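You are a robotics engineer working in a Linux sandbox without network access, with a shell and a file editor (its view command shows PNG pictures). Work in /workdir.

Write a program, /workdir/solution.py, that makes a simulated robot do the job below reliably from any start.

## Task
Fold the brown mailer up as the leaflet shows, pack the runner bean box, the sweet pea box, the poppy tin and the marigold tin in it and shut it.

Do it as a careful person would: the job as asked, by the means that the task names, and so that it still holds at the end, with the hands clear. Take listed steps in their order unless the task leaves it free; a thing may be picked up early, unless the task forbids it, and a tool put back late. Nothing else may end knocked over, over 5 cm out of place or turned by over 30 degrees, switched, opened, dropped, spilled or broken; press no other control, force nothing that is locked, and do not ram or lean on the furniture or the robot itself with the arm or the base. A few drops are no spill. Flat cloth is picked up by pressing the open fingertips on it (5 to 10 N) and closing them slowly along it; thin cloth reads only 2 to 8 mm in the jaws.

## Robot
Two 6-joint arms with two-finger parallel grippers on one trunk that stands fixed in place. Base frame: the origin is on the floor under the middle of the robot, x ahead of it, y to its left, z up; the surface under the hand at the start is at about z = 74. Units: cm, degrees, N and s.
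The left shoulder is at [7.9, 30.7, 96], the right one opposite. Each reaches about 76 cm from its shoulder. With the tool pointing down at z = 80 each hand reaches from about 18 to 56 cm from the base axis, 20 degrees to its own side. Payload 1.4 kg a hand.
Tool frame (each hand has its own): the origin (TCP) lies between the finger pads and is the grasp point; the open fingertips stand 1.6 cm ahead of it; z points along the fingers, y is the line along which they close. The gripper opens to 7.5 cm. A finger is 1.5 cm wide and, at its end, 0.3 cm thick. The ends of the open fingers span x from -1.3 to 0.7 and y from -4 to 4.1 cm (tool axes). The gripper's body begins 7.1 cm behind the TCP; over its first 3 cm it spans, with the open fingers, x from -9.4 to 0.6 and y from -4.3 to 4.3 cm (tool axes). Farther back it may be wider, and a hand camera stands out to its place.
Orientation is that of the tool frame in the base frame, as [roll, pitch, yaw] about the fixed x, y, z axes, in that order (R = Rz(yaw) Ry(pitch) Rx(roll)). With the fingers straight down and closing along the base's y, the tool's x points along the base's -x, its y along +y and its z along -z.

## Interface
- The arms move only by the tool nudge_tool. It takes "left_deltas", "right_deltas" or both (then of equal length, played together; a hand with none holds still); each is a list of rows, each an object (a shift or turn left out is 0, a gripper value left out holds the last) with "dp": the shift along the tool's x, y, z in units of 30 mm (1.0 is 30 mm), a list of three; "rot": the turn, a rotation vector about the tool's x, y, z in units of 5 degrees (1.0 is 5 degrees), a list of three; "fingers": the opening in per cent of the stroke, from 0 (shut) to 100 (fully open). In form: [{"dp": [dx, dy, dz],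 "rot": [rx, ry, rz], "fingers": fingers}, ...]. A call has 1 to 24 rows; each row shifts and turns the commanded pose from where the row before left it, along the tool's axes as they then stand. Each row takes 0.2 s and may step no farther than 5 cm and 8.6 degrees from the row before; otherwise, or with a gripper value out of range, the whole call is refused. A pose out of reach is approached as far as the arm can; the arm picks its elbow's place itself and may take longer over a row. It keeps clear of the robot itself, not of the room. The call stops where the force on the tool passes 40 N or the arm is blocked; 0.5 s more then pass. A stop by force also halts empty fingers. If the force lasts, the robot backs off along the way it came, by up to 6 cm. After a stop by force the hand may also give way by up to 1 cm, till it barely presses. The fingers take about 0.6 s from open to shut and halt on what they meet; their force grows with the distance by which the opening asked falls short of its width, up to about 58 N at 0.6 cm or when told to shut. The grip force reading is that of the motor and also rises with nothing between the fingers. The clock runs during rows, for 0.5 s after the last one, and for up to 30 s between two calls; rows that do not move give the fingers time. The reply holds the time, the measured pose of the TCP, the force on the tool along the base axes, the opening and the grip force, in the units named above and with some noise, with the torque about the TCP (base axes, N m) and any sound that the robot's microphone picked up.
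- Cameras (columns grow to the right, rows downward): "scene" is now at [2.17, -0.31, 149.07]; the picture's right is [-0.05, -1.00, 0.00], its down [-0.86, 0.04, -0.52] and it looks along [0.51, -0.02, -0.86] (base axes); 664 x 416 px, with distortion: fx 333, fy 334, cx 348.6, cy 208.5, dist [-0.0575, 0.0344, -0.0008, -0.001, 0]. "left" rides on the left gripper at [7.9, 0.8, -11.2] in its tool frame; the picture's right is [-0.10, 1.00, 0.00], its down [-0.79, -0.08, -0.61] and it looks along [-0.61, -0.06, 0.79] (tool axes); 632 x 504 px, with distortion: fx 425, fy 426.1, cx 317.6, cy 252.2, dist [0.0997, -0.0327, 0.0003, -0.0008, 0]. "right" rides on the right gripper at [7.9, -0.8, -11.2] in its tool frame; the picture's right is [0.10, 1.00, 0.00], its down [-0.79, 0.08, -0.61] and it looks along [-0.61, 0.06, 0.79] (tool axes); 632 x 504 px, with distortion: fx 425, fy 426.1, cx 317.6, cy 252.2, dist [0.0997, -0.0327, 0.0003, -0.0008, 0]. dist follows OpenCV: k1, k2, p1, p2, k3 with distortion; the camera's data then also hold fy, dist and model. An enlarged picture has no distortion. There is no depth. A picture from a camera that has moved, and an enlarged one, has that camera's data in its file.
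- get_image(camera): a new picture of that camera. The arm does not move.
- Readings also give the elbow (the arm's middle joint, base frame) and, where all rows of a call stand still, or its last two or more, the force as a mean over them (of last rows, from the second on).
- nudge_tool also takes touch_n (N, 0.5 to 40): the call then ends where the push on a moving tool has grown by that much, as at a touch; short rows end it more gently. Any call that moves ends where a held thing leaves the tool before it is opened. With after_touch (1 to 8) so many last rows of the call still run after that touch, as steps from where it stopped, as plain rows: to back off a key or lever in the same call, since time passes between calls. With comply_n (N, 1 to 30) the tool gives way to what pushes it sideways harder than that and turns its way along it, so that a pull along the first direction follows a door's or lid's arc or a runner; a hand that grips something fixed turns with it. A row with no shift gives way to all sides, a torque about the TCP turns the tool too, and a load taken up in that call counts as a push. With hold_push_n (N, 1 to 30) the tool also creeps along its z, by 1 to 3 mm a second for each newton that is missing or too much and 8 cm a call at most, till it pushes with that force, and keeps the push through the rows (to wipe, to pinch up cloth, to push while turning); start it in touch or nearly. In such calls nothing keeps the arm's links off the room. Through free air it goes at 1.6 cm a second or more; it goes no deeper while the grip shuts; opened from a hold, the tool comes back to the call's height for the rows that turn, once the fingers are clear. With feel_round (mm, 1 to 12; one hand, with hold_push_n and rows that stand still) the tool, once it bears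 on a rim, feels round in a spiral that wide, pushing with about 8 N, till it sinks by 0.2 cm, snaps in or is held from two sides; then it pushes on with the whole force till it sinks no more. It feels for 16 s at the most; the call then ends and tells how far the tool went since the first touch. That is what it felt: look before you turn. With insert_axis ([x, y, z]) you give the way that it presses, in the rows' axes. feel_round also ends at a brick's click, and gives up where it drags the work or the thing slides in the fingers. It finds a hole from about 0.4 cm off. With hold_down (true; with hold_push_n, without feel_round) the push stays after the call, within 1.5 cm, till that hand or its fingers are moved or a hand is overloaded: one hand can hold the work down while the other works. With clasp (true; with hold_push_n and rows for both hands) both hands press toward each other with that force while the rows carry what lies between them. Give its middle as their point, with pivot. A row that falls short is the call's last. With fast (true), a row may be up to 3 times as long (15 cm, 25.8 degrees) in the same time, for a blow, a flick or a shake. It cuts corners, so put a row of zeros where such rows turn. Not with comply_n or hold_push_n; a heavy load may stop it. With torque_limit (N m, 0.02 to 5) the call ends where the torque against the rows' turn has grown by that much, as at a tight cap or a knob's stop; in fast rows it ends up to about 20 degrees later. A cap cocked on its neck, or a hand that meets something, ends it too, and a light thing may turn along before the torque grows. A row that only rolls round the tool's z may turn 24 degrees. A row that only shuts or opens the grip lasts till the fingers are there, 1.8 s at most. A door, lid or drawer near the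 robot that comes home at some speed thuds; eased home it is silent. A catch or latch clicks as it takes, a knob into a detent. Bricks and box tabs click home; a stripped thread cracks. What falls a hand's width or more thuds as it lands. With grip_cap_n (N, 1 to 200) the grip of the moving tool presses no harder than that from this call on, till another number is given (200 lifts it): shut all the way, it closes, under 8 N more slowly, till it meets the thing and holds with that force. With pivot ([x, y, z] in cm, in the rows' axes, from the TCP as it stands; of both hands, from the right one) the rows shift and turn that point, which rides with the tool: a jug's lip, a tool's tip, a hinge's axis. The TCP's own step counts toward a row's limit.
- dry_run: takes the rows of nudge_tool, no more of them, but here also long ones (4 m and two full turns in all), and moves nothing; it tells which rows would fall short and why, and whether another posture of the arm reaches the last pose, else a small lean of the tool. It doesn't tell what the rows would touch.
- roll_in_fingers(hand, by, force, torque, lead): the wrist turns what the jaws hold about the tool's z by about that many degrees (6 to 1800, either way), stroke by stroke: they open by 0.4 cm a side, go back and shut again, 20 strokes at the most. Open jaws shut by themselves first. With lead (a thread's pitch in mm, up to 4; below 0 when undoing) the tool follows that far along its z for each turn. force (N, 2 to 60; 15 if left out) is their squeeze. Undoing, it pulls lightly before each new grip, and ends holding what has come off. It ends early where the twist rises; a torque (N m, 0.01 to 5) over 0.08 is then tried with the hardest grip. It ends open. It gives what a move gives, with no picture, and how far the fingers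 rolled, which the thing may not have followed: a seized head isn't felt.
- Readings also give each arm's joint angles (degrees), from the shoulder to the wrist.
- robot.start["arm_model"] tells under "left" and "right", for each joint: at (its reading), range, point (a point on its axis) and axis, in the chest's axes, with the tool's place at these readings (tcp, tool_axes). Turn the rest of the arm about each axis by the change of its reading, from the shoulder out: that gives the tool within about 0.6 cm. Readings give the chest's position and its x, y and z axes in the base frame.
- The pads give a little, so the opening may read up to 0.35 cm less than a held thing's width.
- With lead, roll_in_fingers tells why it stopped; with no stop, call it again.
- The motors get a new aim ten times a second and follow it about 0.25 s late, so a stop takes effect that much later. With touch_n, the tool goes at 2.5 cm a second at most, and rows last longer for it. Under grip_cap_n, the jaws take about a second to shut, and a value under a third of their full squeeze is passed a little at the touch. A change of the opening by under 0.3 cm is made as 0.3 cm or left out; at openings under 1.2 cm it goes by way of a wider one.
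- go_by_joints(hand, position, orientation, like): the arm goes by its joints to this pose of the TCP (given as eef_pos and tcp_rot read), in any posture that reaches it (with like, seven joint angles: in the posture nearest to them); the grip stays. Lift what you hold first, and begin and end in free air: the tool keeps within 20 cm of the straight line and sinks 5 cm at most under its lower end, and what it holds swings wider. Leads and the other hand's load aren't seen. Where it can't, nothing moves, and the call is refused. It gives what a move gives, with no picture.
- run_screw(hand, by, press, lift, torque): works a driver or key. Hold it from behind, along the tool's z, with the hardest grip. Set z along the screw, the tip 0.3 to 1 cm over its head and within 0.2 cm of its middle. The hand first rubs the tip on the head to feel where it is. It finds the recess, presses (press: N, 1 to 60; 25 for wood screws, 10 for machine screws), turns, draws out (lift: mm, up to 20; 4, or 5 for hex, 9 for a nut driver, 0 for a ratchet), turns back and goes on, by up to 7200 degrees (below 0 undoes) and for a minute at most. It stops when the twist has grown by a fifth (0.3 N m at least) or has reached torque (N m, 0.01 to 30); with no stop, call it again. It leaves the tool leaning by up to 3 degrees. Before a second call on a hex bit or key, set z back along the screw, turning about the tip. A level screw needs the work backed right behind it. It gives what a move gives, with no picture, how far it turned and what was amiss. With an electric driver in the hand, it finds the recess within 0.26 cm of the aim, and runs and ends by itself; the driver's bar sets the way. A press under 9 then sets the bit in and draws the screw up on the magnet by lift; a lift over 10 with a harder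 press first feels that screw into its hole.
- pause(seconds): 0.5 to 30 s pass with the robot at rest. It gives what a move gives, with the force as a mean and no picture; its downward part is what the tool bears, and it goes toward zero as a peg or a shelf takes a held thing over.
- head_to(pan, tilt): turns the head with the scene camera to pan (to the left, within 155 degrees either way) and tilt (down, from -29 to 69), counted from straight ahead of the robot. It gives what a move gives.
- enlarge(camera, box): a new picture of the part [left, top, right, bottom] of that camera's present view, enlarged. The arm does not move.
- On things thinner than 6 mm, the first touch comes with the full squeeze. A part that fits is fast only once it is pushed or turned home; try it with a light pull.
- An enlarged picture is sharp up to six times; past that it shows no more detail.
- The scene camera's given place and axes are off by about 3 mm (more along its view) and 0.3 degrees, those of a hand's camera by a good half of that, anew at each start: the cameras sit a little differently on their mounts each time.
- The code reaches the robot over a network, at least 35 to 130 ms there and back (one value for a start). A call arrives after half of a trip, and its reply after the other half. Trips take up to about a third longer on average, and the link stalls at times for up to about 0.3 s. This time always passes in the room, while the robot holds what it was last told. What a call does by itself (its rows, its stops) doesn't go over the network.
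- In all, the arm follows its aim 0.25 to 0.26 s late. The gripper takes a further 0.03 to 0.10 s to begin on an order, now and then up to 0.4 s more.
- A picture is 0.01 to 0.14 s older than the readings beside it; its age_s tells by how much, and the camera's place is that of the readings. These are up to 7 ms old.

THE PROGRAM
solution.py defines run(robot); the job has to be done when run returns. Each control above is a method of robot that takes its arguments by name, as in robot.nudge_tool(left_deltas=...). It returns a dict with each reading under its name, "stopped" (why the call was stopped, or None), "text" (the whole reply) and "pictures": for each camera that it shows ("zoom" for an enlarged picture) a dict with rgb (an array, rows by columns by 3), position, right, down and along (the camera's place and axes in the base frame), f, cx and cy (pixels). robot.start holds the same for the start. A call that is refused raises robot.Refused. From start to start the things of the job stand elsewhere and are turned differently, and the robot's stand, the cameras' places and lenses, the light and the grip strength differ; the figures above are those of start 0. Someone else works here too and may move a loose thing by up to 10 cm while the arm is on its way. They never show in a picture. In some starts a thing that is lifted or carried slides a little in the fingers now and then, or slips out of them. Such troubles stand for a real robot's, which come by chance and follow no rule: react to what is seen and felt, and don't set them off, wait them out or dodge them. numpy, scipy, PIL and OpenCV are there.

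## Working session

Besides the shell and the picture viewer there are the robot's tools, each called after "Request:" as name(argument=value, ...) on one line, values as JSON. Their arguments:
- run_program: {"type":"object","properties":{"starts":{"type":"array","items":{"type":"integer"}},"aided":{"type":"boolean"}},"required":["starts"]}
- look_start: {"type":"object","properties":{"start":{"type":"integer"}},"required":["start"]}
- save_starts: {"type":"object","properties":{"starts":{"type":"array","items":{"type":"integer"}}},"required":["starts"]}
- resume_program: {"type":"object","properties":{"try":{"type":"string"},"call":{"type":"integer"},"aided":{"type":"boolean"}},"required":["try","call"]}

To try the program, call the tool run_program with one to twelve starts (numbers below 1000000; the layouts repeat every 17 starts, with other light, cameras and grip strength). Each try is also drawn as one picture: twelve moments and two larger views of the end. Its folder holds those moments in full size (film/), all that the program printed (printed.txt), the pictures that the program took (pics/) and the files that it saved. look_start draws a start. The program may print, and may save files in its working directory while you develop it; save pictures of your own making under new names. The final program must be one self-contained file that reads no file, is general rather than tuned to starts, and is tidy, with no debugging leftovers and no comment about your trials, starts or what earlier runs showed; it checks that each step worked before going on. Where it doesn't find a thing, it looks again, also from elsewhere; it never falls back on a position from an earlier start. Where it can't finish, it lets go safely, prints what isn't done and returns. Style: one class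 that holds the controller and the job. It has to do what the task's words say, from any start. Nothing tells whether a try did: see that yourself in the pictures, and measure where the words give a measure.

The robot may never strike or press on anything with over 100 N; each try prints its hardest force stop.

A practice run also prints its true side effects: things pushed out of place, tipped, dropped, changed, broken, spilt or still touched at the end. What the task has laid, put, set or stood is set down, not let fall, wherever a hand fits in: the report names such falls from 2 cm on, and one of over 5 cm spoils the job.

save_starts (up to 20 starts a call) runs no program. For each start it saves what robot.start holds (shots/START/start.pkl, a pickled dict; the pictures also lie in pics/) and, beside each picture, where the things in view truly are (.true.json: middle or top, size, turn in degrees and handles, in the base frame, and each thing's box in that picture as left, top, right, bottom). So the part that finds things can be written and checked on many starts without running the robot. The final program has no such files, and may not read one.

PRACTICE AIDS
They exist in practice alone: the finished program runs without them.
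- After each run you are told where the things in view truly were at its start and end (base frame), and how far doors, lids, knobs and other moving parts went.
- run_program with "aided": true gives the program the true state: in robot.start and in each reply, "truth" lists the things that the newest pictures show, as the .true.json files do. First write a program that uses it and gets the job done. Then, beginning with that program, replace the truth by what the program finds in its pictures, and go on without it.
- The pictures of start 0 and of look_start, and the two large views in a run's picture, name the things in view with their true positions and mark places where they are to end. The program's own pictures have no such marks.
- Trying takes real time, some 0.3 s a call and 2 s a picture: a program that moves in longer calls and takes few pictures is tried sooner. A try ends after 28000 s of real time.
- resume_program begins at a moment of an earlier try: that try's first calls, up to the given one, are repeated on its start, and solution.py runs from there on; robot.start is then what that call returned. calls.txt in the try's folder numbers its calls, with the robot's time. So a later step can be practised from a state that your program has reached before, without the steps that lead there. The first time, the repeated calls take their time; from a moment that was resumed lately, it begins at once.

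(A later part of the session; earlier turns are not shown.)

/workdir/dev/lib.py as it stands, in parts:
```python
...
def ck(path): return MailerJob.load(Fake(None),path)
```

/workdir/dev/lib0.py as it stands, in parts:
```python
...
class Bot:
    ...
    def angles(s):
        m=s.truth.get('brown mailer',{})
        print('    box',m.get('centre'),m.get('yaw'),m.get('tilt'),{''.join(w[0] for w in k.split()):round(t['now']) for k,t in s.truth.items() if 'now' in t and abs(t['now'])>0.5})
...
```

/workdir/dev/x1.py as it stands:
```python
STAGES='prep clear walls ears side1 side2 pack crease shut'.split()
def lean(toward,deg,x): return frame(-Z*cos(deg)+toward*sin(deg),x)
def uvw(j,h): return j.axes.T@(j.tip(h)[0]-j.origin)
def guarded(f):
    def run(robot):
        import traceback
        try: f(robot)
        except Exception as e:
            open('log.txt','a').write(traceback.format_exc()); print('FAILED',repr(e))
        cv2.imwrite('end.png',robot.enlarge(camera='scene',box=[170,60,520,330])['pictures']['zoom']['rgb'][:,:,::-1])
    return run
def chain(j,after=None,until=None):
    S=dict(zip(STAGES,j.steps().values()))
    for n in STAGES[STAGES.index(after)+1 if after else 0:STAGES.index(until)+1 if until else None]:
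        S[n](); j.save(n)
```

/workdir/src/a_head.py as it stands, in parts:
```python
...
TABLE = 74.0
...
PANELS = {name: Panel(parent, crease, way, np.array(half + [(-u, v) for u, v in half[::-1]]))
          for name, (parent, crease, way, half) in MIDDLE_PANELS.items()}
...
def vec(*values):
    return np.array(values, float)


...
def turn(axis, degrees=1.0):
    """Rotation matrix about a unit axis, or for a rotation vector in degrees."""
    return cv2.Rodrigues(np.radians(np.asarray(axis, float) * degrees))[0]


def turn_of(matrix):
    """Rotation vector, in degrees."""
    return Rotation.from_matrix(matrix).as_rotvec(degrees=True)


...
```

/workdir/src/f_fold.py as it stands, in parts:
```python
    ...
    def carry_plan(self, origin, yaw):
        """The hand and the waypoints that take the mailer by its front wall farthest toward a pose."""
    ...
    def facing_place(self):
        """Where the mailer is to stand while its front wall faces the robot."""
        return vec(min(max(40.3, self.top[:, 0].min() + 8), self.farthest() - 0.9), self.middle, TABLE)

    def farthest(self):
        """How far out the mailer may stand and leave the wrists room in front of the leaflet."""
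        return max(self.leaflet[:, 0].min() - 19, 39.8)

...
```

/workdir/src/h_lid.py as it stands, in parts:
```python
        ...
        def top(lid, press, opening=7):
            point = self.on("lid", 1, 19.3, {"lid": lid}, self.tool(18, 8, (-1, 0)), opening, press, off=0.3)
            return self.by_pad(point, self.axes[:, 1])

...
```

Request:
run_program(starts=[320,321,322,323,324,325,326,327,334,336], aided=false)

```text
start 320: the program ran to its end; ended at 931 s after 383 calls; force stops 0; side effects: none; picture: runs/129_start320/film.png
truly, at the start (base frame, cm): brown mailer middle [41.6, -19.6, 74.1], turned 13.0 degrees; runner bean box middle [59.2, 8.7, 75.0], turned -46.0 degrees; brown mailer inside top [41.5, -19.2, 74.3], turned 13.0 degrees; sweet pea box middle [47.4, 26.3, 74.9], turned 68.0 degrees; poppy tin middle [43.5, -49.5, 74.8], turned 111.0 degrees; marigold tin middle [37.0, -38.8, 74.8], turned -14.0 degrees; brown mailer left outer wall middle [28.9, -22.5, 74.1], turned to -0.0 degrees (shut 90.0, open 0.0); brown mailer left front ear middle [31.5, -30.5, 74.1], turned to -0.0 degrees (shut 90.0, open 0.0); brown mailer left wall top middle [25.8, -23.2, 74.1], turned to -0.0 degrees (shut 90.0, open 0.0); brown mailer left inner wall middle [22.7, -23.9, 74.1], turned to -0.0 degrees (shut 90.0, open 0.0); brown mailer left back ear middle [27.8, -14.1, 74.1], turned to 0.0 degrees (shut 90.0, open 0.0); brown mailer front wall middle [43.5, -27.9, 74.1], turned to 0.0 degrees (shut 90.0, open 0.0); brown mailer back wall middle [39.7, -11.3, 74.1], turned to -0.0 degrees (shut 90.0, open 0.0); brown mailer left lid wing middle [27.1, -5.4, 74.1], turned to 0.0 degrees (shut 90.0, open 0.0);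 brown mailer lid middle [37.9, -3.1, 74.1], turned to -0.0 degrees (shut 90.0, open 0.0); brown mailer right front ear middle [55.4, -25.2, 74.1], turned to -0.0 degrees (shut 90.0, open 0.0)
truly, at the end (base frame, cm): brown mailer middle [41.4, -4.0, 74.1], turned -87.0 degrees; sweet pea box middle [41.8, -6.9, 75.2], turned 1.0 degrees; brown mailer right wall top middle [41.9, -13.8, 80.0], turned to 83.2 degrees (shut 90.0, open 0.0); brown mailer right front ear middle [38.7, -13.9, 76.9], turned to 89.5 degrees (shut 90.0, open 0.0); drain plate middle [39.0, 76.5, 74.9], turned -90.0 degrees; brown mailer right outer wall middle [41.9, -14.1, 77.1], turned to 89.6 degrees (shut 90.0, open 0.0); brown mailer right inner wall middle [41.9, -13.4, 77.2], turned to 96.0 degrees (shut 90.0, open 0.0); brown mailer right lid wing middle [41.9, -12.7, 77.6], turned to 97.6 degrees (shut 90.0, open 0.0)
truly, parts that move: brown mailer left outer wall turns from 90 (shut) to 0 (open) degrees: -0 at the start, -0 to 90.7 on the way, 89.5 at the end; brown mailer left front ear turns from 90 (shut) to 0 (open) degrees: -0 at the start, -20.1 to 165.9 on the way, 89.5 at the end; brown mailer left wall top turns from 90 (shut) to 0 (open) degrees: -0 at the start, -0 to 99 on the way, 83.1 at the end; brown mailer left inner wall turns from 90 (shut) to 0 (open) degrees: -0 at the start, -0 to 102 on the way, 96.1 at the end; brown mailer left back ear turns from 90 (shut) to 0 (open) degrees: 0 at the start, -17.5 to 164.6 on the way, 89.5 at the end; brown mailer front wall turns from 90 (shut) to 0 (open) degrees: 0 at the start, 0 to 145.1 on the way, 89.3 at the end; brown mailer back wall turns from 90 (shut) to 0 (open) degrees: -0 at the start, -0 to 143.8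 on the way, 91.1 at the end; brown mailer left lid wing turns from 90 (shut) to 0 (open) degrees: 0 at the start, 0 to 166.8 on the way, 99.9 at the end
The mailer is folded, packed and shut.

start 321: the program ran to its end; ended at 924 s after 375 calls; force stops 0; side effects: none; picture: runs/129_start321/film.png
truly, at the start (base frame, cm): brown mailer middle [40.2, 15.1, 74.1], turned 88.0 degrees; runner bean box middle [34.6, 54.4, 75.0], turned -53.0 degrees; brown mailer inside top [39.8, 15.2, 74.3], turned 88.0 degrees; sweet pea box middle [27.8, 43.8, 74.9], turned 92.0 degrees; poppy tin middle [30.3, -23.5, 74.8], turned -115.0 degrees; marigold tin middle [57.7, -15.3, 74.8], turned 98.0 degrees; brown mailer right back ear middle [32.2, 27.6, 74.1], turned to 0.0 degrees (shut 90.0, open 0.0); brown mailer right lid wing middle [23.5, 26.7, 74.1], turned to 0.0 degrees (shut 90.0, open 0.0); brown mailer left back ear middle [31.5, 3.2, 74.1], turned to 0.0 degrees (shut 90.0, open 0.0); brown mailer left lid wing middle [22.9, 4.6, 74.1], turned to 0.0 degrees (shut 90.0, open 0.0); brown mailer left wall top middle [39.8, -1.1, 74.1], turned to 0.0 degrees (shut 90.0, open 0.0); brown mailer right outer wall middle [40.6, 28.1, 74.1], turned to -0.0 degrees (shut 90.0, open 0.0); brown mailer left inner wall middle [39.7, -4.3, 74.1], turned to 0.0 degrees (shut 90.0, open 0.0); brown mailer right wall top middle [40.7, 31.4, 74.1], turned to 0.0 degrees (shut 90.0, open 0.0); brown mailer left outer wall middle [39.9, 2.2, 74.1], turned to -0.0 degrees (shut 90.0, open 0.0); brown mailer back wall middle [31.7, 15.4, 74.1], turned to -0.0 degrees (shut 90.0, open 0.0)
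truly, at the end (base frame, cm): brown mailer middle [41.1, 3.7, 74.1], turned -90.0 degrees; sweet pea box middle [41.2, 0.7, 75.2], turned -2.0 degrees; brown mailer left wall top middle [41.0, 13.5, 80.0], turned to 81.3 degrees (shut 90.0, open 0.0); brown mailer left front ear middle [37.9, 13.4, 76.9], turned to 89.6 degrees (shut 90.0, open 0.0); brown mailer left outer wall middle [41.0, 13.8, 77.1], turned to 89.6 degrees (shut 90.0, open 0.0); brown mailer left inner wall middle [41.0, 13.1, 77.2], turned to 98.0 degrees (shut 90.0, open 0.0); brown mailer left lid wing middle [41.1, 12.3, 77.6], turned to 99.1 degrees (shut 90.0, open 0.0)
truly, parts that move: brown mailer right back ear turns from 90 (shut) to 0 (open) degrees: 0 at the start, -3.6 to 148.5 on the way, 89.5 at the end; brown mailer right lid wing turns from 90 (shut) to 0 (open) degrees: 0 at the start, -0.2 to 166.5 on the way, 97.8 at the end; brown mailer left back ear turns from 90 (shut) to 0 (open) degrees: 0 at the start, -15.9 to 151.4 on the way, 89.5 at the end; brown mailer left lid wing turns from 90 (shut) to 0 (open) degrees: 0 at the start, 0 to 165.6 on the way, 99.1 at the end; brown mailer left wall top turns from 90 (shut) to 0 (open) degrees: 0 at the start, 0 to 98.9 on the way, 81.3 at the end; brown mailer right outer wall turns from 90 (shut) to 0 (open) degrees: -0 at the start, -0 to 90.6 on the way, 89.6 at the end; brown mailer left inner wall turns from 90 (shut) to 0 (open) degrees: 0 at the start, 0 to 102.7 on the way, 98 at the end; brown mailer right wall top turns from 90 (shut) to 0 (open) degrees: 0 at the start, 0 to 96.2 on the way, 82.2 at the end
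The mailer is folded, packed and shut.

start 322: the program ran to its end; ended at 984 s after 420 calls; force stops 0; side effects: none; picture: runs/129_start322/film.png
truly, at the start (base frame, cm): brown mailer middle [41.5, 8.9, 74.1], turned 59.0 degrees; runner bean box middle [64.0, 35.4, 75.0], turned 46.0 degrees; brown mailer inside top [41.1, 9.1, 74.3], turned 59.0 degrees; sweet pea box middle [45.1, 36.9, 74.9], turned -119.0 degrees; poppy tin middle [53.7, -19.9, 74.8], turned -43.0 degrees; marigold tin middle [32.1, -18.4, 74.8], turned 1.0 degrees; brown mailer right lid wing middle [32.4, 27.1, 74.1], turned to 0.0 degrees (shut 90.0, open 0.0); brown mailer lid middle [26.9, 17.5, 74.1], turned to -0.0 degrees (shut 90.0, open 0.0); brown mailer right back ear middle [40.4, 23.7, 74.1], turned to 0.0 degrees (shut 90.0, open 0.0); brown mailer back wall middle [34.1, 13.2, 74.1], turned to -0.0 degrees (shut 90.0, open 0.0); brown mailer tuck flap middle [20.0, 21.6, 74.1], turned to -0.0 degrees (shut 90.0, open 0.0); brown mailer left back ear middle [28.0, 2.6, 74.1], turned to 0.0 degrees (shut 90.0, open 0.0); brown mailer left wall top middle [33.2, -5.1, 74.1], turned to 0.0 degrees (shut 90.0, open 0.0); brown mailer left inner wall middle [31.6, -7.8, 74.1], turned to 0.0 degrees (shut 90.0, open 0.0); brown mailer left outer wall middle [34.9, -2.3, 74.1], turned to -0.0 degrees (shut 90.0, open 0.0); brown mailer right outer wall middle [48.1, 20.1, 74.1], turned to -0.0 degrees (shut 90.0, open 0.0)
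truly, at the end (base frame, cm): brown mailer middle [40.9, 3.4, 74.1], turned -90.0 degrees; sweet pea box middle [41.0, 0.5, 75.2], turned 179.0 degrees; brown mailer left wall top middle [40.9, 13.2, 80.0], turned to 83.0 degrees (shut 90.0, open 0.0); brown mailer left front ear middle [37.7, 13.2, 77.0], turned to 89.5 degrees (shut 90.0, open 0.0); brown mailer left outer wall middle [40.9, 13.5, 77.1], turned to 89.6 degrees (shut 90.0, open 0.0); brown mailer left inner wall middle [40.9, 12.8, 77.2], turned to 96.2 degrees (shut 90.0, open 0.0); brown mailer left lid wing middle [40.9, 12.1, 77.6], turned to 98.8 degrees (shut 90.0, open 0.0)
truly, parts that move: brown mailer right lid wing turns from 90 (shut) to 0 (open) degrees: 0 at the start, 0 to 164.6 on the way, 98.5 at the end; brown mailer lid turns from 90 (shut) to 0 (open) degrees: -0 at the start, -6.5 to 91.2 on the way, 91.2 at the end; brown mailer right back ear turns from 90 (shut) to 0 (open) degrees: 0 at the start, -3.8 to 156.4 on the way, 89.5 at the end; brown mailer back wall turns from 90 (shut) to 0 (open) degrees: -0 at the start, -0 to 143.3 on the way, 91.2 at the end; brown mailer tuck flap turns from 90 (shut) to 0 (open) degrees: -0 at the start, -0 to 116.4 on the way, 88.3 at the end; brown mailer left back ear turns from 90 (shut) to 0 (open) degrees: 0 at the start, -15.8 to 151.6 on the way, 89.5 at the end; brown mailer left wall top turns from 90 (shut) to 0 (open) degrees: 0 at the start, 0 to 99 on the way, 83 at the end; brown mailer left inner wall turns from 90 (shut) to 0 (open) degrees: 0 at the start, 0 to 109 on the way, 96.2 at the end
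The mailer is folded, packed and shut.

start 323: the program ran to its end; ended at 381 s after 162 calls; force stops 0; side effects: none; picture: runs/129_start323/film.png
truly, at the start (base frame, cm): brown mailer middle [55.4, -15.8, 74.1], turned 89.0 degrees; runner bean box middle [48.2, 15.4, 75.0], turned -145.0 degrees; brown mailer inside top [55.0, -15.8, 74.3], turned 89.0 degrees; sweet pea box middle [37.2, 35.2, 74.9], turned -101.0 degrees; poppy tin middle [38.3, -37.8, 74.8], turned -77.0 degrees; marigold tin middle [47.8, -45.8, 74.8], turned -144.0 degrees; brown mailer left lid wing middle [38.1, -26.5, 74.1], turned to 0.0 degrees (shut 90.0, open 0.0); brown mailer tuck flap middle [30.4, -15.3, 74.1], turned to -0.0 degrees (shut 90.0, open 0.0); brown mailer lid middle [38.5, -15.5, 74.1], turned to -0.0 degrees (shut 90.0, open 0.0); brown mailer left back ear middle [46.7, -27.9, 74.1], turned to 0.0 degrees (shut 90.0, open 0.0); brown mailer back wall middle [46.8, -15.6, 74.1], turned to -0.0 degrees (shut 90.0, open 0.0); brown mailer left outer wall middle [55.1, -28.8, 74.1], turned to -0.0 degrees (shut 90.0, open 0.0); brown mailer left wall top middle [55.1, -32.1, 74.1], turned to 0.0 degrees (shut 90.0, open 0.0); brown mailer right lid wing middle [38.6, -4.4, 74.1], turned to 0.0 degrees (shut 90.0, open 0.0); brown mailer left inner wall middle [55.0, -35.2, 74.1], turned to 0.0 degrees (shut 90.0, open 0.0); brown mailer right back ear middle [47.3, -3.4, 74.1], turned to 0.0 degrees (shut 90.0, open 0.0)
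truly, at the end (base frame, cm): brown mailer middle [41.8, -1.7, 74.1], turned -77.0 degrees; runner bean box middle [51.6, 49.6, 75.0], turned -156.0 degrees; brown mailer inside top [42.2, -1.6, 74.3], turned -77.0 degrees; sweet pea box middle [39.6, 41.6, 74.9], turned -160.0 degrees; poppy tin middle [35.3, -51.7, 74.8], turned -37.0 degrees; marigold tin middle [47.8, -45.8, 74.8], turned -144.0 degrees; brown mailer left inner wall middle [37.3, 17.2, 74.2], turned to -0.0 degrees (shut 90.0, open 0.0); brown mailer right front ear middle [38.7, -15.0, 76.9], turned to -8.8 degrees (shut 90.0, open 0.0); brown mailer right inner wall middle [46.4, -20.5, 74.2], turned to 0.0 degrees (shut 90.0, open 0.0); brown mailer left wall top middle [38.0, 14.1, 74.2], turned to 0.0 degrees (shut 90.0, open 0.0); brown mailer right wall top middle [45.6, -17.4, 74.2], turned to -0.0 degrees (shut 90.0, open 0.0); brown mailer left lid wing middle [46.3, 10.8, 85.4], turned to 1.1 degrees (shut 90.0, open 0.0); brown mailer left front ear middle [33.0, 8.8, 76.9], turned to -8.8 degrees (shut 90.0, open 0.0); brown mailer left outer wall middle [38.8, 11.0, 74.2], turned to 0.1 degrees (shut 90.0, open 0.0); brown mailer right outer wall middle [44.9, -14.3, 74.2], turned to 0.0 degrees (shut 90.0, open 0.0); brown mailer left back ear middle [45.2, 11.7, 76.8], turned to -8.2 degrees (shut 90.0, open 0.0)
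truly, parts that move: brown mailer left lid wing turns from 90 (shut) to 0 (open) degrees: 0 at the start, 0 to 1.2 on the way, 1.1 at the end; brown mailer tuck flap turns from 90 (shut) to 0 (open) degrees: -0 at the start, -0 to 1.1 on the way, 1.1 at the end; brown mailer lid turns from 90 (shut) to 0 (open) degrees: -0 at the start, -0.2 to 1.5 on the way, 0.8 at the end; brown mailer left back ear turns from 90 (shut) to 0 (open) degrees: 0 at the start, -20.1 to 0.1 on the way, -8.2 at the end; brown mailer back wall turns from 90 (shut) to 0 (open) degrees: -0 at the start, -0 to 144.8 on the way, 81.1 at the end; brown mailer left outer wall turns from 90 (shut) to 0 (open) degrees: -0 at the start, -0 to 2.7 on the way, 0.1 at the end; brown mailer left wall top turns from 90 (shut) to 0 (open) degrees: 0 at the start, 0 to 0 on the way, 0 at the end; brown mailer right lid wing turns from 90 (shut) to 0 (open) degrees: 0 at the start, 0 to 0 on the way, 0 at the end
Stopped, as the card does not stay as it should. Not done: raising the front and back walls; folding the ears in; locking the right side; locking the left side; packing the seeds; bending the wings and the flap in; shutting the lid.

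start 324: the program ran to its end; ended at 950 s after 382 calls; force stops 0; side effects: none; picture: runs/129_start324/film.png
truly, at the start (base frame, cm): brown mailer middle [47.0, 2.0, 74.1], turned 14.0 degrees; runner bean box middle [57.6, 47.5, 75.0], turned 133.0 degrees; brown mailer inside top [46.9, 2.4, 74.3], turned 14.0 degrees; sweet pea box middle [44.0, 52.1, 74.9], turned -102.0 degrees; poppy tin middle [45.6, -21.2, 74.8], turned 118.0 degrees; marigold tin middle [64.3, -13.4, 74.8], turned -31.0 degrees; brown mailer left front ear middle [37.1, -9.0, 74.1], turned to -0.0 degrees (shut 90.0, open 0.0); brown mailer left wall top middle [31.2, -1.8, 74.1], turned to -0.0 degrees (shut 90.0, open 0.0); brown mailer left inner wall middle [28.1, -2.5, 74.1], turned to -0.0 degrees (shut 90.0, open 0.0); brown mailer left outer wall middle [34.3, -1.0, 74.1], turned to -0.0 degrees (shut 90.0, open 0.0); brown mailer left back ear middle [33.1, 7.3, 74.1], turned to 0.0 degrees (shut 90.0, open 0.0); brown mailer front wall middle [49.0, -6.3, 74.1], turned to 0.0 degrees (shut 90.0, open 0.0); brown mailer left lid wing middle [32.2, 16.0, 74.1], turned to 0.0 degrees (shut 90.0, open 0.0); brown mailer tuck flap middle [41.1, 26.3, 74.1], turned to -0.0 degrees (shut 90.0, open 0.0); brown mailer lid middle [43.0, 18.5, 74.1], turned to -0.0 degrees (shut 90.0, open 0.0); brown mailer back wall middle [45.0, 10.3, 74.1], turned to -0.0 degrees (shut 90.0, open 0.0)
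truly, at the end (base frame, cm): brown mailer middle [40.9, 6.2, 74.1], turned -92.0 degrees; sweet pea box middle [41.2, 3.0, 75.2], turned 177.0 degrees; brown mailer left wall top middle [41.2, 15.9, 80.0], turned to 83.2 degrees (shut 90.0, open 0.0); brown mailer left front ear middle [38.0, 16.0, 76.9], turned to 89.5 degrees (shut 90.0, open 0.0); brown mailer left outer wall middle [41.2, 16.3, 77.1], turned to 89.6 degrees (shut 90.0, open 0.0); brown mailer left inner wall middle [41.1, 15.6, 77.2], turned to 96.0 degrees (shut 90.0, open 0.0); brown mailer left lid wing middle [41.2, 14.8, 77.6], turned to 99.7 degrees (shut 90.0, open 0.0)
truly, parts that move: brown mailer left front ear turns from 90 (shut) to 0 (open) degrees: -0 at the start, -21.8 to 160.3 on the way, 89.5 at the end; brown mailer left wall top turns from 90 (shut) to 0 (open) degrees: -0 at the start, -0 to 99 on the way, 83.2 at the end; brown mailer left inner wall turns from 90 (shut) to 0 (open) degrees: -0 at the start, -0 to 106.5 on the way, 96 at the end; brown mailer left outer wall turns from 90 (shut) to 0 (open) degrees: -0 at the start, -0 to 90.5 on the way, 89.6 at the end; brown mailer left back ear turns from 90 (shut) to 0 (open) degrees: 0 at the start, -18.9 to 147.6 on the way, 89.5 at the end; brown mailer front wall turns from 90 (shut) to 0 (open) degrees: 0 at the start, 0 to 145.8 on the way, 89.3 at the end; brown mailer left lid wing turns from 90 (shut) to 0 (open) degrees: 0 at the start, 0 to 166.5 on the way, 99.7 at the end; brown mailer tuck flap turns from 90 (shut) to 0 (open) degrees: -0 at the start, -0 to 116.3 on the way, 88.2 at the end
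The mailer is folded, packed and shut.

start 325: the program ran to its end; ended at 932 s after 372 calls; force stops 0; side effects: none; picture: runs/129_start325/film.png
truly, at the start (base frame, cm): brown mailer middle [32.7, -10.1, 74.1], turned -87.0 degrees; runner bean box middle [51.4, 31.8, 75.0], turned -116.0 degrees; brown mailer inside top [33.1, -10.1, 74.3], turned -87.0 degrees; sweet pea box middle [47.2, 10.4, 74.9], turned 110.0 degrees; poppy tin middle [40.0, -43.3, 74.8], turned 119.0 degrees; marigold tin middle [48.1, -28.1, 74.8], turned 106.0 degrees; brown mailer left inner wall middle [31.6, 9.3, 74.1], turned to 0.0 degrees (shut 90.0, open 0.0); brown mailer right outer wall middle [33.4, -23.1, 74.1], turned to -0.0 degrees (shut 90.0, open 0.0); brown mailer left wall top middle [31.8, 6.1, 74.1], turned to 0.0 degrees (shut 90.0, open 0.0); brown mailer right wall top middle [33.5, -26.3, 74.1], turned to 0.0 degrees (shut 90.0, open 0.0); brown mailer right inner wall middle [33.7, -29.5, 74.1], turned to 0.0 degrees (shut 90.0, open 0.0); brown mailer left outer wall middle [32.0, 2.9, 74.1], turned to -0.0 degrees (shut 90.0, open 0.0); brown mailer right front ear middle [24.9, -22.8, 74.1], turned to -0.0 degrees (shut 90.0, open 0.0); brown mailer right back ear middle [41.7, -21.9, 74.1], turned to 0.0 degrees (shut 90.0, open 0.0); brown mailer left back ear middle [40.4, 2.5, 74.1], turned to 0.0 degrees (shut 90.0, open 0.0); brown mailer left front ear middle [23.6, 1.6, 74.1], turned to -0.0 degrees (shut 90.0, open 0.0)
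truly, at the end (base frame, cm): brown mailer middle [40.0, -4.0, 74.1], turned -89.0 degrees; sweet pea box middle [39.9, -6.9, 75.2], turned 178.0 degrees; drain plate middle [34.0, 76.5, 74.9], turned -90.0 degrees; brown mailer right wall top middle [40.1, -13.8, 80.0], turned to 82.6 degrees (shut 90.0, open 0.0); brown mailer right front ear middle [36.9, -13.8, 77.0], turned to 89.5 degrees (shut 90.0, open 0.0); brown mailer right outer wall middle [40.1, -14.1, 77.1], turned to 89.6 degrees (shut 90.0, open 0.0); brown mailer right inner wall middle [40.1, -13.4, 77.2], turned to 96.7 degrees (shut 90.0, open 0.0); brown mailer right lid wing middle [40.2, -12.7, 77.6], turned to 96.5 degrees (shut 90.0, open 0.0); pressing disc middle [48.0, 77.0, 75.4], turned -90.0 degrees
truly, parts that move: brown mailer left inner wall turns from 90 (shut) to 0 (open) degrees: 0 at the start, -1.5 to 107.9 on the way, 95.8 at the end; brown mailer right outer wall turns from 90 (shut) to 0 (open) degrees: -0 at the start, -0 to 90.5 on the way, 89.6 at the end; brown mailer left wall top turns from 90 (shut) to 0 (open) degrees: 0 at the start, -3.5 to 99.1 on the way, 83.4 at the end; brown mailer right wall top turns from 90 (shut) to 0 (open) degrees: 0 at the start, 0 to 97.6 on the way, 82.6 at the end; brown mailer right inner wall turns from 90 (shut) to 0 (open) degrees: 0 at the start, 0 to 110.4 on the way, 96.7 at the end; brown mailer left outer wall turns from 90 (shut) to 0 (open) degrees: -0 at the start, -0 to 90.5 on the way, 89.5 at the end; brown mailer right front ear turns from 90 (shut) to 0 (open) degrees: -0 at the start, -11.9 to 158.7 on the way, 89.5 at the end; brown mailer right back ear turns from 90 (shut) to 0 (open) degrees: 0 at the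 start, -8.7 to 153.5 on the way, 89.5 at the end
The mailer is folded, packed and shut.

start 326: the program ran to its end; ended at 1041 s after 441 calls; force stops 1, the hardest at 40 N; side effects: none; picture: runs/129_start326/film.png
truly, at the start (base frame, cm): brown mailer middle [42.8, -4.8, 74.1], turned 15.0 degrees; runner bean box middle [44.5, 31.6, 75.0], turned -125.0 degrees; brown mailer inside top [42.7, -4.4, 74.3], turned 15.0 degrees; sweet pea box middle [24.1, 35.1, 74.9], turned -125.0 degrees; poppy tin middle [36.2, -25.3, 74.8], turned 72.0 degrees; marigold tin middle [29.0, -36.9, 74.8], turned 46.0 degrees; brown mailer left lid wing middle [27.8, 8.9, 74.1], turned to 0.0 degrees (shut 90.0, open 0.0); brown mailer lid middle [38.5, 11.6, 74.1], turned to -0.0 degrees (shut 90.0, open 0.0); brown mailer tuck flap middle [36.5, 19.4, 74.1], turned to -0.0 degrees (shut 90.0, open 0.0); brown mailer left back ear middle [28.8, 0.2, 74.1], turned to 0.0 degrees (shut 90.0, open 0.0); brown mailer back wall middle [40.6, 3.5, 74.1], turned to -0.0 degrees (shut 90.0, open 0.0); brown mailer right lid wing middle [49.2, 14.5, 74.1], turned to 0.0 degrees (shut 90.0, open 0.0); brown mailer left wall top middle [27.1, -8.9, 74.1], turned to 0.0 degrees (shut 90.0, open 0.0); brown mailer left outer wall middle [30.2, -8.1, 74.1], turned to -0.0 degrees (shut 90.0, open 0.0); brown mailer left front ear middle [33.1, -16.0, 74.1], turned to -0.0 degrees (shut 90.0, open 0.0); brown mailer left inner wall middle [24.0, -9.7, 74.1], turned to 0.0 degrees (shut 90.0, open 0.0)
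truly, at the end (base frame, cm): brown mailer middle [41.6, 1.0, 74.1], turned -91.0 degrees; sweet pea box middle [41.9, -2.1, 75.2], turned 170.0 degrees; brown mailer left wall top middle [41.7, 10.7, 80.0], turned to 83.1 degrees (shut 90.0, open 0.0); brown mailer left front ear middle [38.5, 10.7, 76.9], turned to 89.5 degrees (shut 90.0, open 0.0); brown mailer left outer wall middle [41.7, 11.1, 77.1], turned to 89.6 degrees (shut 90.0, open 0.0); brown mailer left inner wall middle [41.7, 10.4, 77.2], turned to 96.2 degrees (shut 90.0, open 0.0); brown mailer right wall top middle [41.5, -8.8, 80.0], turned to 82.0 degrees (shut 90.0, open 0.0); brown mailer left lid wing middle [41.7, 9.6, 77.6], turned to 99.2 degrees (shut 90.0, open 0.0); brown mailer right front ear middle [38.3, -8.8, 76.9], turned to 89.5 degrees (shut 90.0, open 0.0); brown mailer right outer wall middle [41.5, -9.1, 77.1], turned to 89.6 degrees (shut 90.0, open 0.0)
truly, parts that move: brown mailer left lid wing turns from 90 (shut) to 0 (open) degrees: 0 at the start, 0 to 165.8 on the way, 99.2 at the end; brown mailer lid turns from 90 (shut) to 0 (open) degrees: -0 at the start, -6.1 to 91.3 on the way, 91.3 at the end; brown mailer tuck flap turns from 90 (shut) to 0 (open) degrees: -0 at the start, -0 to 116.3 on the way, 88.2 at the end; brown mailer left back ear turns from 90 (shut) to 0 (open) degrees: 0 at the start, -20.6 to 147 on the way, 89.5 at the end; brown mailer back wall turns from 90 (shut) to 0 (open) degrees: -0 at the start, -0 to 145 on the way, 91.1 at the end; brown mailer right lid wing turns from 90 (shut) to 0 (open) degrees: 0 at the start, 0 to 165.3 on the way, 98.9 at the end; brown mailer left wall top turns from 90 (shut) to 0 (open) degrees: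 0 at the start, 0 to 99.2 on the way, 83.1 at the end; brown mailer left outer wall turns from 90 (shut) to 0 (open) degrees: -0 at the start, -0 to 90.5 on the way, 89.6 at the end
The mailer is folded, packed and shut.

start 327: the program ran to its end; ended at 936 s after 378 calls; force stops 0; side effects: none; picture: runs/129_start327/film.png
truly, at the start (base frame, cm): brown mailer middle [41.8, 10.0, 74.1], turned -134.0 degrees; runner bean box middle [48.0, 46.3, 75.0], turned -160.0 degrees; brown mailer inside top [42.1, 9.7, 74.3], turned -134.0 degrees; sweet pea box middle [28.2, 48.2, 74.9], turned -8.0 degrees; poppy tin middle [57.1, -27.7, 74.8], turned -115.0 degrees; marigold tin middle [37.2, -20.2, 74.8], turned -13.0 degrees; brown mailer right inner wall middle [28.4, -4.0, 74.1], turned to 0.0 degrees (shut 90.0, open 0.0); brown mailer right wall top middle [30.6, -1.7, 74.1], turned to 0.0 degrees (shut 90.0, open 0.0); brown mailer right outer wall middle [32.8, 0.6, 74.1], turned to -0.0 degrees (shut 90.0, open 0.0); brown mailer right back ear middle [39.4, -4.7, 74.1], turned to 0.0 degrees (shut 90.0, open 0.0); brown mailer right front ear middle [27.3, 7.0, 74.1], turned to -0.0 degrees (shut 90.0, open 0.0); brown mailer front wall middle [35.7, 15.9, 74.1], turned to 0.0 degrees (shut 90.0, open 0.0); brown mailer right lid wing middle [46.4, -9.8, 74.1], turned to 0.0 degrees (shut 90.0, open 0.0); brown mailer back wall middle [48.0, 4.0, 74.1], turned to -0.0 degrees (shut 90.0, open 0.0); brown mailer left front ear middle [44.2, 24.6, 74.1], turned to -0.0 degrees (shut 90.0, open 0.0); brown mailer lid middle [54.1, -1.8, 74.1], turned to -0.0 degrees (shut 90.0, open 0.0)
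truly, at the end (base frame, cm): brown mailer middle [42.1, 4.7, 74.1], turned -87.0 degrees; sweet pea box middle [42.7, 1.9, 75.2], turned 8.0 degrees; brown mailer left wall top middle [41.6, 14.5, 80.0], turned to 82.6 degrees (shut 90.0, open 0.0); brown mailer left front ear middle [38.4, 14.3, 76.9], turned to 89.5 degrees (shut 90.0, open 0.0); brown mailer left outer wall middle [41.5, 14.8, 77.1], turned to 89.6 degrees (shut 90.0, open 0.0); brown mailer left inner wall middle [41.6, 14.1, 77.2], turned to 96.7 degrees (shut 90.0, open 0.0); brown mailer left lid wing middle [41.7, 13.3, 77.6], turned to 99.4 degrees (shut 90.0, open 0.0)
truly, parts that move: brown mailer right inner wall turns from 90 (shut) to 0 (open) degrees: 0 at the start, 0 to 111.4 on the way, 96 at the end; brown mailer right wall top turns from 90 (shut) to 0 (open) degrees: 0 at the start, 0 to 97.9 on the way, 83.2 at the end; brown mailer right outer wall turns from 90 (shut) to 0 (open) degrees: -0 at the start, -0 to 90.6 on the way, 89.6 at the end; brown mailer right back ear turns from 90 (shut) to 0 (open) degrees: 0 at the start, -19.3 to 147.2 on the way, 89.5 at the end; brown mailer right front ear turns from 90 (shut) to 0 (open) degrees: -0 at the start, -14.6 to 168.4 on the way, 89.5 at the end; brown mailer front wall turns from 90 (shut) to 0 (open) degrees: 0 at the start, 0 to 143.3 on the way, 89.3 at the end; brown mailer right lid wing turns from 90 (shut) to 0 (open) degrees: 0 at the start, 0 to 166.3 on the way, 99.6 at the end; brown mailer back wall turns from 90 (shut) to 0 (open) degrees: -0 at the start, -0 to 144.5 on the way, 91.1 at the end
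The mailer is folded, packed and shut.

start 334: the program ran to its end; ended at 1010 s after 405 calls; force stops 0; side effects: none; picture: runs/129_start334/film.png
truly, at the start (base frame, cm): brown mailer middle [55.2, -15.1, 74.1], turned 109.0 degrees; runner bean box middle [73.7, 17.8, 75.0], turned -89.0 degrees; brown mailer inside top [54.8, -15.3, 74.3], turned 109.0 degrees; sweet pea box middle [40.6, 11.4, 74.9], turned 163.0 degrees; poppy tin middle [64.3, -47.7, 74.8], turned 128.0 degrees; marigold tin middle [50.9, -40.0, 74.8], turned -94.0 degrees; brown mailer right lid wing middle [35.4, -10.3, 74.1], turned to 0.0 degrees (shut 90.0, open 0.0); brown mailer right back ear middle [43.2, -6.3, 74.1], turned to 0.0 degrees (shut 90.0, open 0.0); brown mailer right inner wall middle [48.8, 3.2, 74.1], turned to 0.0 degrees (shut 90.0, open 0.0); brown mailer right wall top middle [49.8, 0.2, 74.1], turned to 0.0 degrees (shut 90.0, open 0.0); brown mailer right outer wall middle [50.9, -2.9, 74.1], turned to -0.0 degrees (shut 90.0, open 0.0); brown mailer lid middle [39.1, -20.7, 74.1], turned to -0.0 degrees (shut 90.0, open 0.0); brown mailer tuck flap middle [31.6, -23.3, 74.1], turned to -0.0 degrees (shut 90.0, open 0.0); brown mailer back wall middle [47.1, -17.9, 74.1], turned to -0.0 degrees (shut 90.0, open 0.0); brown mailer right front ear middle [59.1, -0.8, 74.1], turned to -0.0 degrees (shut 90.0, open 0.0); brown mailer left lid wing middle [42.7, -31.2, 74.1], turned to 0.0 degrees (shut 90.0, open 0.0)
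truly, at the end (base frame, cm): brown mailer middle [41.8, -3.9, 74.1], turned -88.0 degrees; sweet pea box middle [42.1, -6.7, 75.2], turned -179.0 degrees; brown mailer right wall top middle [42.2, -13.6, 80.0], turned to 82.6 degrees (shut 90.0, open 0.0); brown mailer right front ear middle [39.0, -13.7, 77.0], turned to 89.5 degrees (shut 90.0, open 0.0); brown mailer right outer wall middle [42.2, -14.0, 77.1], turned to 89.6 degrees (shut 90.0, open 0.0); brown mailer right inner wall middle [42.1, -13.2, 77.2], turned to 96.6 degrees (shut 90.0, open 0.0); brown mailer right lid wing middle [42.2, -12.5, 77.6], turned to 98.1 degrees (shut 90.0, open 0.0); drain plate middle [49.0, 76.5, 74.9], turned -90.0 degrees
truly, parts that move: brown mailer right lid wing turns from 90 (shut) to 0 (open) degrees: 0 at the start, 0 to 164.2 on the way, 98.1 at the end; brown mailer right back ear turns from 90 (shut) to 0 (open) degrees: 0 at the start, -15.8 to 147.7 on the way, 89.5 at the end; brown mailer right inner wall turns from 90 (shut) to 0 (open) degrees: 0 at the start, 0 to 109.2 on the way, 96.6 at the end; brown mailer right wall top turns from 90 (shut) to 0 (open) degrees: 0 at the start, 0 to 95.7 on the way, 82.6 at the end; brown mailer right outer wall turns from 90 (shut) to 0 (open) degrees: -0 at the start, -0 to 90.6 on the way, 89.6 at the end; brown mailer lid turns from 90 (shut) to 0 (open) degrees: -0 at the start, -5.4 to 91.2 on the way, 91.2 at the end; brown mailer tuck flap turns from 90 (shut) to 0 (open) degrees: -0 at the start, -0 to 116.5 on the way, 88.3 at the end; brown mailer back wall turns from 90 (shut) to 0 (open) degrees: -0 at the start, -0 to 143.3 on the way, 91.2 at the end
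The mailer is folded, packed and shut.

start 336: the program ran to its end; ended at 970 s after 410 calls; force stops 0; side effects: none; picture: runs/129_start336/film.png
truly, at the start (base frame, cm): brown mailer middle [27.0, 11.5, 74.1], turned -123.0 degrees; runner bean box middle [42.6, 44.3, 75.0], turned -136.0 degrees; brown mailer inside top [27.3, 11.3, 74.3], turned -123.0 degrees; sweet pea box middle [31.2, 42.4, 74.9], turned -174.0 degrees; poppy tin middle [41.3, -24.1, 74.8], turned -62.0 degrees; marigold tin middle [23.2, -31.4, 74.8], turned -159.0 degrees; brown mailer left outer wall middle [34.1, 22.4, 74.1], turned to -0.0 degrees (shut 90.0, open 0.0); brown mailer left front ear middle [26.6, 26.4, 74.1], turned to -0.0 degrees (shut 90.0, open 0.0); brown mailer left wall top middle [35.8, 25.1, 74.1], turned to 0.0 degrees (shut 90.0, open 0.0); brown mailer left inner wall middle [37.6, 27.8, 74.1], turned to 0.0 degrees (shut 90.0, open 0.0); brown mailer left back ear middle [40.7, 17.2, 74.1], turned to 0.0 degrees (shut 90.0, open 0.0); brown mailer front wall middle [19.8, 16.2, 74.1], turned to 0.0 degrees (shut 90.0, open 0.0); brown mailer back wall middle [34.2, 6.8, 74.1], turned to -0.0 degrees (shut 90.0, open 0.0); brown mailer left lid wing middle [47.3, 11.5, 74.1], turned to 0.0 degrees (shut 90.0, open 0.0); brown mailer lid middle [41.2, 2.3, 74.1], turned to -0.0 degrees (shut 90.0, open 0.0); brown mailer right outer wall middle [19.9, 0.6, 74.1], turned to -0.0 degrees (shut 90.0, open 0.0)
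truly, at the end (base frame, cm): brown mailer middle [38.1, 4.6, 74.1], turned -95.0 degrees; sweet pea box middle [38.3, 1.6, 75.2], turned 164.0 degrees; brown mailer left wall top middle [38.9, 14.4, 80.0], turned to 82.6 degrees (shut 90.0, open 0.0); brown mailer left front ear middle [35.8, 14.7, 76.9], turned to 89.5 degrees (shut 90.0, open 0.0); brown mailer left outer wall middle [39.0, 14.7, 77.1], turned to 89.6 degrees (shut 90.0, open 0.0); brown mailer left inner wall middle [38.9, 14.0, 77.2], turned to 96.6 degrees (shut 90.0, open 0.0); brown mailer left lid wing middle [38.9, 13.3, 77.6], turned to 96.4 degrees (shut 90.0, open 0.0)
truly, parts that move: brown mailer left outer wall turns from 90 (shut) to 0 (open) degrees: -0 at the start, -0 to 90.5 on the way, 89.6 at the end; brown mailer left front ear turns from 90 (shut) to 0 (open) degrees: -0 at the start, -8 to 169.3 on the way, 89.5 at the end; brown mailer left wall top turns from 90 (shut) to 0 (open) degrees: 0 at the start, 0 to 99.1 on the way, 82.6 at the end; brown mailer left inner wall turns from 90 (shut) to 0 (open) degrees: 0 at the start, 0 to 106.2 on the way, 96.6 at the end; brown mailer left back ear turns from 90 (shut) to 0 (open) degrees: 0 at the start, -18.6 to 152.2 on the way, 89.5 at the end; brown mailer front wall turns from 90 (shut) to 0 (open) degrees: 0 at the start, 0 to 140.2 on the way, 89.5 at the end; brown mailer back wall turns from 90 (shut) to 0 (open) degrees: -0 at the start, -0 to 144.3 on the way, 90.9 at the end; brown mailer left lid wing turns from 90 (shut) to 0 (open) degrees: 0 at the start, 0 to 165.9 on the way, 96.4 at the end
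The mailer is folded, packed and shut.
```

```bash
cd /workdir; cat runs/129_start323/printed.txt; cat runs/129_start326/printed.txt; python3 - <<'E'
import cv2,numpy as np,glob
L=[l.split() for l in open('runs/129_start323/calls.txt')]
print(' '.join(f"{l[0]}:{float(l[1]):.0f}{'' if l[3]=='nudge_tool' else '['+l[3][:3]+']'}" for l in L if l[0].isdigit() and 230<float(l[1])))
fs=sorted(glob.glob('runs/129_start323/pics/*zoom.png'))[-8:]; print([f[-12:-9] for f in fs])
ims=[cv2.resize(cv2.imread(f),(400,250)) for f in fs]
cv2.imwrite('/tmp/v.png',np.vstack([np.hstack(ims[:4]),np.hstack(ims[4:])]))
E
```

```text
Stopped, as the card does not stay as it should. Not done: raising the front and back walls; folding the ears in; locking the right side; locking the left side; packing the seeds; bending the wings and the flap in; shutting the lid.
The mailer is folded, packed and shut.
117:238[pau] 118:242 119:244 120:248 121:248[enl] 122:258 123:261 124:266 125:268 126:272 127:272[enl] 128:280 129:283 130:286 131:287 132:292 133:292[enl] 134:300 135:303 136:306 137:307 138:312 139:312[enl] 140:320 141:323 142:324 143:327 144:328 145:333 146:334[go_] 147:335[go_] 148:335[enl] 149:342 150:345 151:348 152:350 153:354 154:354[enl] 155:362 156:365 157:367 158:369 159:374 160:374[enl] 161:379 162:381
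['119', '147', '155', '162', '169', '179', '186', '193']
```

View /tmp/v.png

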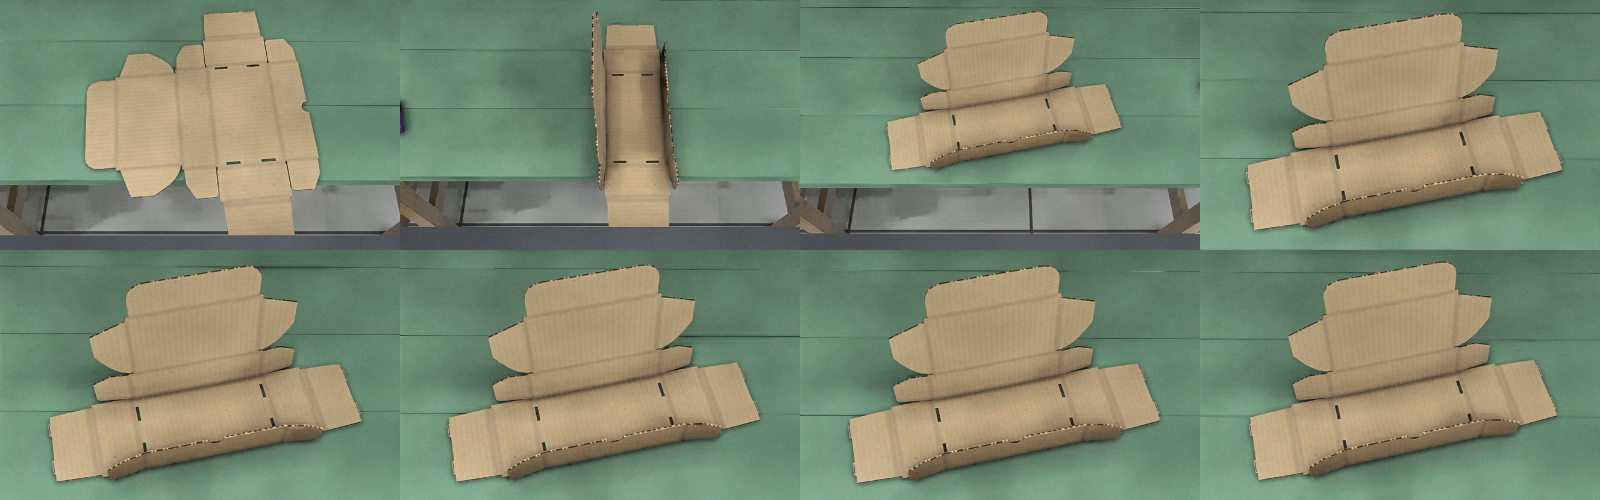

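```bash
cd /workdir && for f in runs/*/walls.ck; do s=$(echo $f | sed -E 's/.*start([0-9]+).*/\1/'); [ $((s%17)) = 0 ] && echo $f; done; cat dev/lib.py | head -30; grep -n "def reach" -A14 src/*.py | cut -c1-170
```

```text
runs/059_start0/walls.ck
runs/077_start17/walls.ck
runs/078_start17/walls.ck
runs/088_start34/walls.ck
runs/119_start1054/walls.ck
"""offline access to the src chunks"""
import glob,pickle,sys
src=''.join(open(f).read() for f in sorted(glob.glob('/workdir/src/[a-y]_*.py')))+open('/workdir/src/z_dev.py').read()+open('/workdir/dev/x1.py').read()
exec(compile(src,'all','exec'))
class Fake:
    class Refused(Exception): pass
    def __init__(s,start): s.start=start
def start(n): return pickle.load(open(f'/workdir/shots/{n}/start.pkl','rb'))
def ck(path): return MailerJob.load(Fake(None),path)
src/d_packs.py:96:    def reach(self, hand, tip, axes, guess=None, opening=0, elbow=45, holding=None):
src/d_packs.py-97-        """Joint angles if the hand gets there with ease, clear of the stand and the things."""
src/d_packs.py-98-        hull = tip + hand_hull(opening) @ axes.T
src/d_packs.py-99-        wrist, ends = tip + axes @ (-4.2, 0, -18.2), self.top[:, 1]
src/d_packs.py-100-        if not ends.min() + 5 < wrist[1] < ends.max() - 5:
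src/d_packs.py-101-            return None
src/d_packs.py-102-        if hull[12:, 2].min() < TABLE + 1 or depth_in(self.leaflet, hull).max() > -2 or off_stand(hull).min() < 2:
src/d_packs.py-103-            return None
src/d_packs.py-104-        u, v, w = ((hull - self.origin) @ self.axes).T
src/d_packs.py-105-        at_walls = (np.abs(u) < 11) & (np.abs(v) < 6.7) & (w < 7)
src/d_packs.py-106-        at_lid = (np.abs(u) < 14.6) & (np.abs(v - 7.5) < 2.5) & (w > 5)
src/d_packs.py-107-        if self.off_packs(hull, holding) < 0.8 or self.locked and np.any(at_walls | at_lid):
src/d_packs.py-108-            return None
src/d_packs.py-109-        angles, margin = self.inverse(hand, tip - axes @ TIP, axes, guess)
src/d_packs.py-110-        bend = angles[3] - self.errors[hand][3]
```

```bash
cd /workdir && sed -n 110,114p src/d_packs.py; cat > /tmp/t1.py <<'E'
exec(open('/workdir/dev/lib.py').read())
j=ck('119_start1054/walls')
print(j.facing_place(), j.top[:,0].min(), j.farthest(), j.middle)
j.packs={}
for o,yaw in (((41.8,-1.7),-77),((41.5,-1.7),-79),((41.8,-1.7),-103),((42,-1),-70)):
  for fr in (86,89):
    j.origin=vec(*o,TABLE); j.axes=turn(Z,yaw); j.angles=dict.fromkeys(PANELS,0.0); j.angles.update({'front':fr,'back':81,'left front ear':-9,'right front ear':-9,'left back ear':-8,'right back ear':-8})
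    hand,way,origin,axes=j.carry_plan(j.facing_place(),-90)
    print(o,yaw,fr,hand,len(way),origin.round(1),turn_of(axes)[2].round(),(j.axes.T@(way[0].tip-j.origin)).round(1),(j.axes.T@way[0].axes[:,[2,0]]).T.round(2).tolist())
E
python3 /tmp/t1.py; grep -h -A1 "carry " runs/119_*/log.txt runs/102_*/log.txt | grep -v '^--' | cut -c1-60 | sed -E 's/^\S+ //; s/ front.*//' | paste -sd' ' | sed 's/carry/\n/g' | paste -sd'|' | cut -c1-1800
```

```text
        bend = angles[3] - self.errors[hand][3]
        return angles if margin > 7 and angles[2] > elbow and bend < WRIST_BEND else None

    def holds_at(self, grasp, foot, heading, name):
        """The waypoint at which a grasp holds a pack that lies there; None if out of reach."""
[40.3  -1.25 74.  ] 27.0 57.5 -1.25
(41.8, -1.7) -77 86 right 9 [40.3 -1.2 74. ] -90.0 [ 3.  -5.9  3.1] [[-0.0, 0.07, -1.0], [1.0, 0.0, 0.0]]
(41.8, -1.7) -77 89 right 9 [40.3 -1.2 74. ] -90.0 [ 3.  -5.7  3.1] [[-0.0, 0.02, -1.0], [1.0, 0.0, 0.0]]
(41.5, -1.7) -79 86 right 9 [40.3 -1.2 74. ] -90.0 [ 3.  -5.9  3.1] [[-0.0, 0.07, -1.0], [1.0, -0.0, 0.0]]
(41.5, -1.7) -79 89 right 9 [40.3 -1.2 74. ] -90.0 [ 3.  -5.7  3.1] [[-0.0, 0.02, -1.0], [1.0, -0.0, 0.0]]
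(41.8, -1.7) -103 86 right 9 [40.3 -1.2 74. ] -90.0 [ 3.  -5.9  3.1] [[-0.0, 0.07, -1.0], [1.0, -0.0, 0.0]]
(41.8, -1.7) -103 89 right 9 [40.3 -1.2 74. ] -90.0 [ 3.  -5.7  3.1] [[0.0, 0.02, -1.0], [1.0, -0.0, 0.0]]
(42, -1) -70 86 right 9 [40.3 -1.2 74. ] -90.0 [ 3.  -5.9  3.1] [[-0.0, 0.07, -1.0], [1.0, 0.0, 0.0]]
(42, -1) -70 89 right 9 [40.3 -1.2 74. ] -90.0 [ 3.  -5.7  3.1] [[0.0, 0.02, -1.0], [1.0, 0.0, 0.0]]
| left 7 LOOK2 39.6 0.2/-110 | left 9 LOOK3 40.4 -0.9/-90 | left 7 LOOK2 39.3 -0.1/-111 | left 9 LOOK3 40.6 -0.9/-90 | right 7 LOOK2 40.7 5.4/-67 | left 9 LOOK3 40.2 6.3/-90 | right 8 LOOK2 40.0 -4.4/-80 | right 9 LOOK3 40.4 -3.9/-90 | left 8 LOOK2 40.0 4.0/-102 | left 9 LOOK3 40.5 3.9/-90 | right 7 LOOK2 39.9 3.5/-67 | left 9 LOOK3 40.3 3.7/-89 | right 8 LOOK2 40.2 -2.0/-79 | right 9 LOOK3 40.4 -1.6/-90 | left 8 LOOK2 38.2 4.4/-101 | left 9 LOOK3 38.9 4.3/-90 | left 8 LOOK2 38.1 3.7/-102 | left 9 LOOK3 39.0 3.8/-90 | left 9 LOOK6 39.1 3.7/-90 | right 8 LOOK2 40.0 -3.9/-79 | right 9 LOOK3 40.4 -3.8/-90 | right 8 LOOK2 40.1 -4.0/-79 | right 9 LOOK3 40.5 -4.0/-90 | right 7 LOOK2 40.4 2.5/-67 | left 9 LOOK3 40.5 3.1/-90 | right 7 LOOK2 40.2 2.8/-65 | left 9 LOOK3 40.3 3.4/-90 | right 7 LOOK2 40.6 4.8/-67 | left 9 LOOK3 40.3 5.6/-90 | left 7 LOOK2 40.8 -0.6/-110 | left 9 LOOK3 40.3 -1.1/-90 | left 7 LOOK2 39.3 -0.7/-112 | left 9 LOOK3 40.7 -1.6/-90 | left 6 LOOK2 43.5 -3.4/-126 | left 9 LOOK3 40.7 -3.9/-90 | left 8 LOOK2 38.3 4.3/-101 | left 9 LOOK3 39.1 4.2/-90
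```

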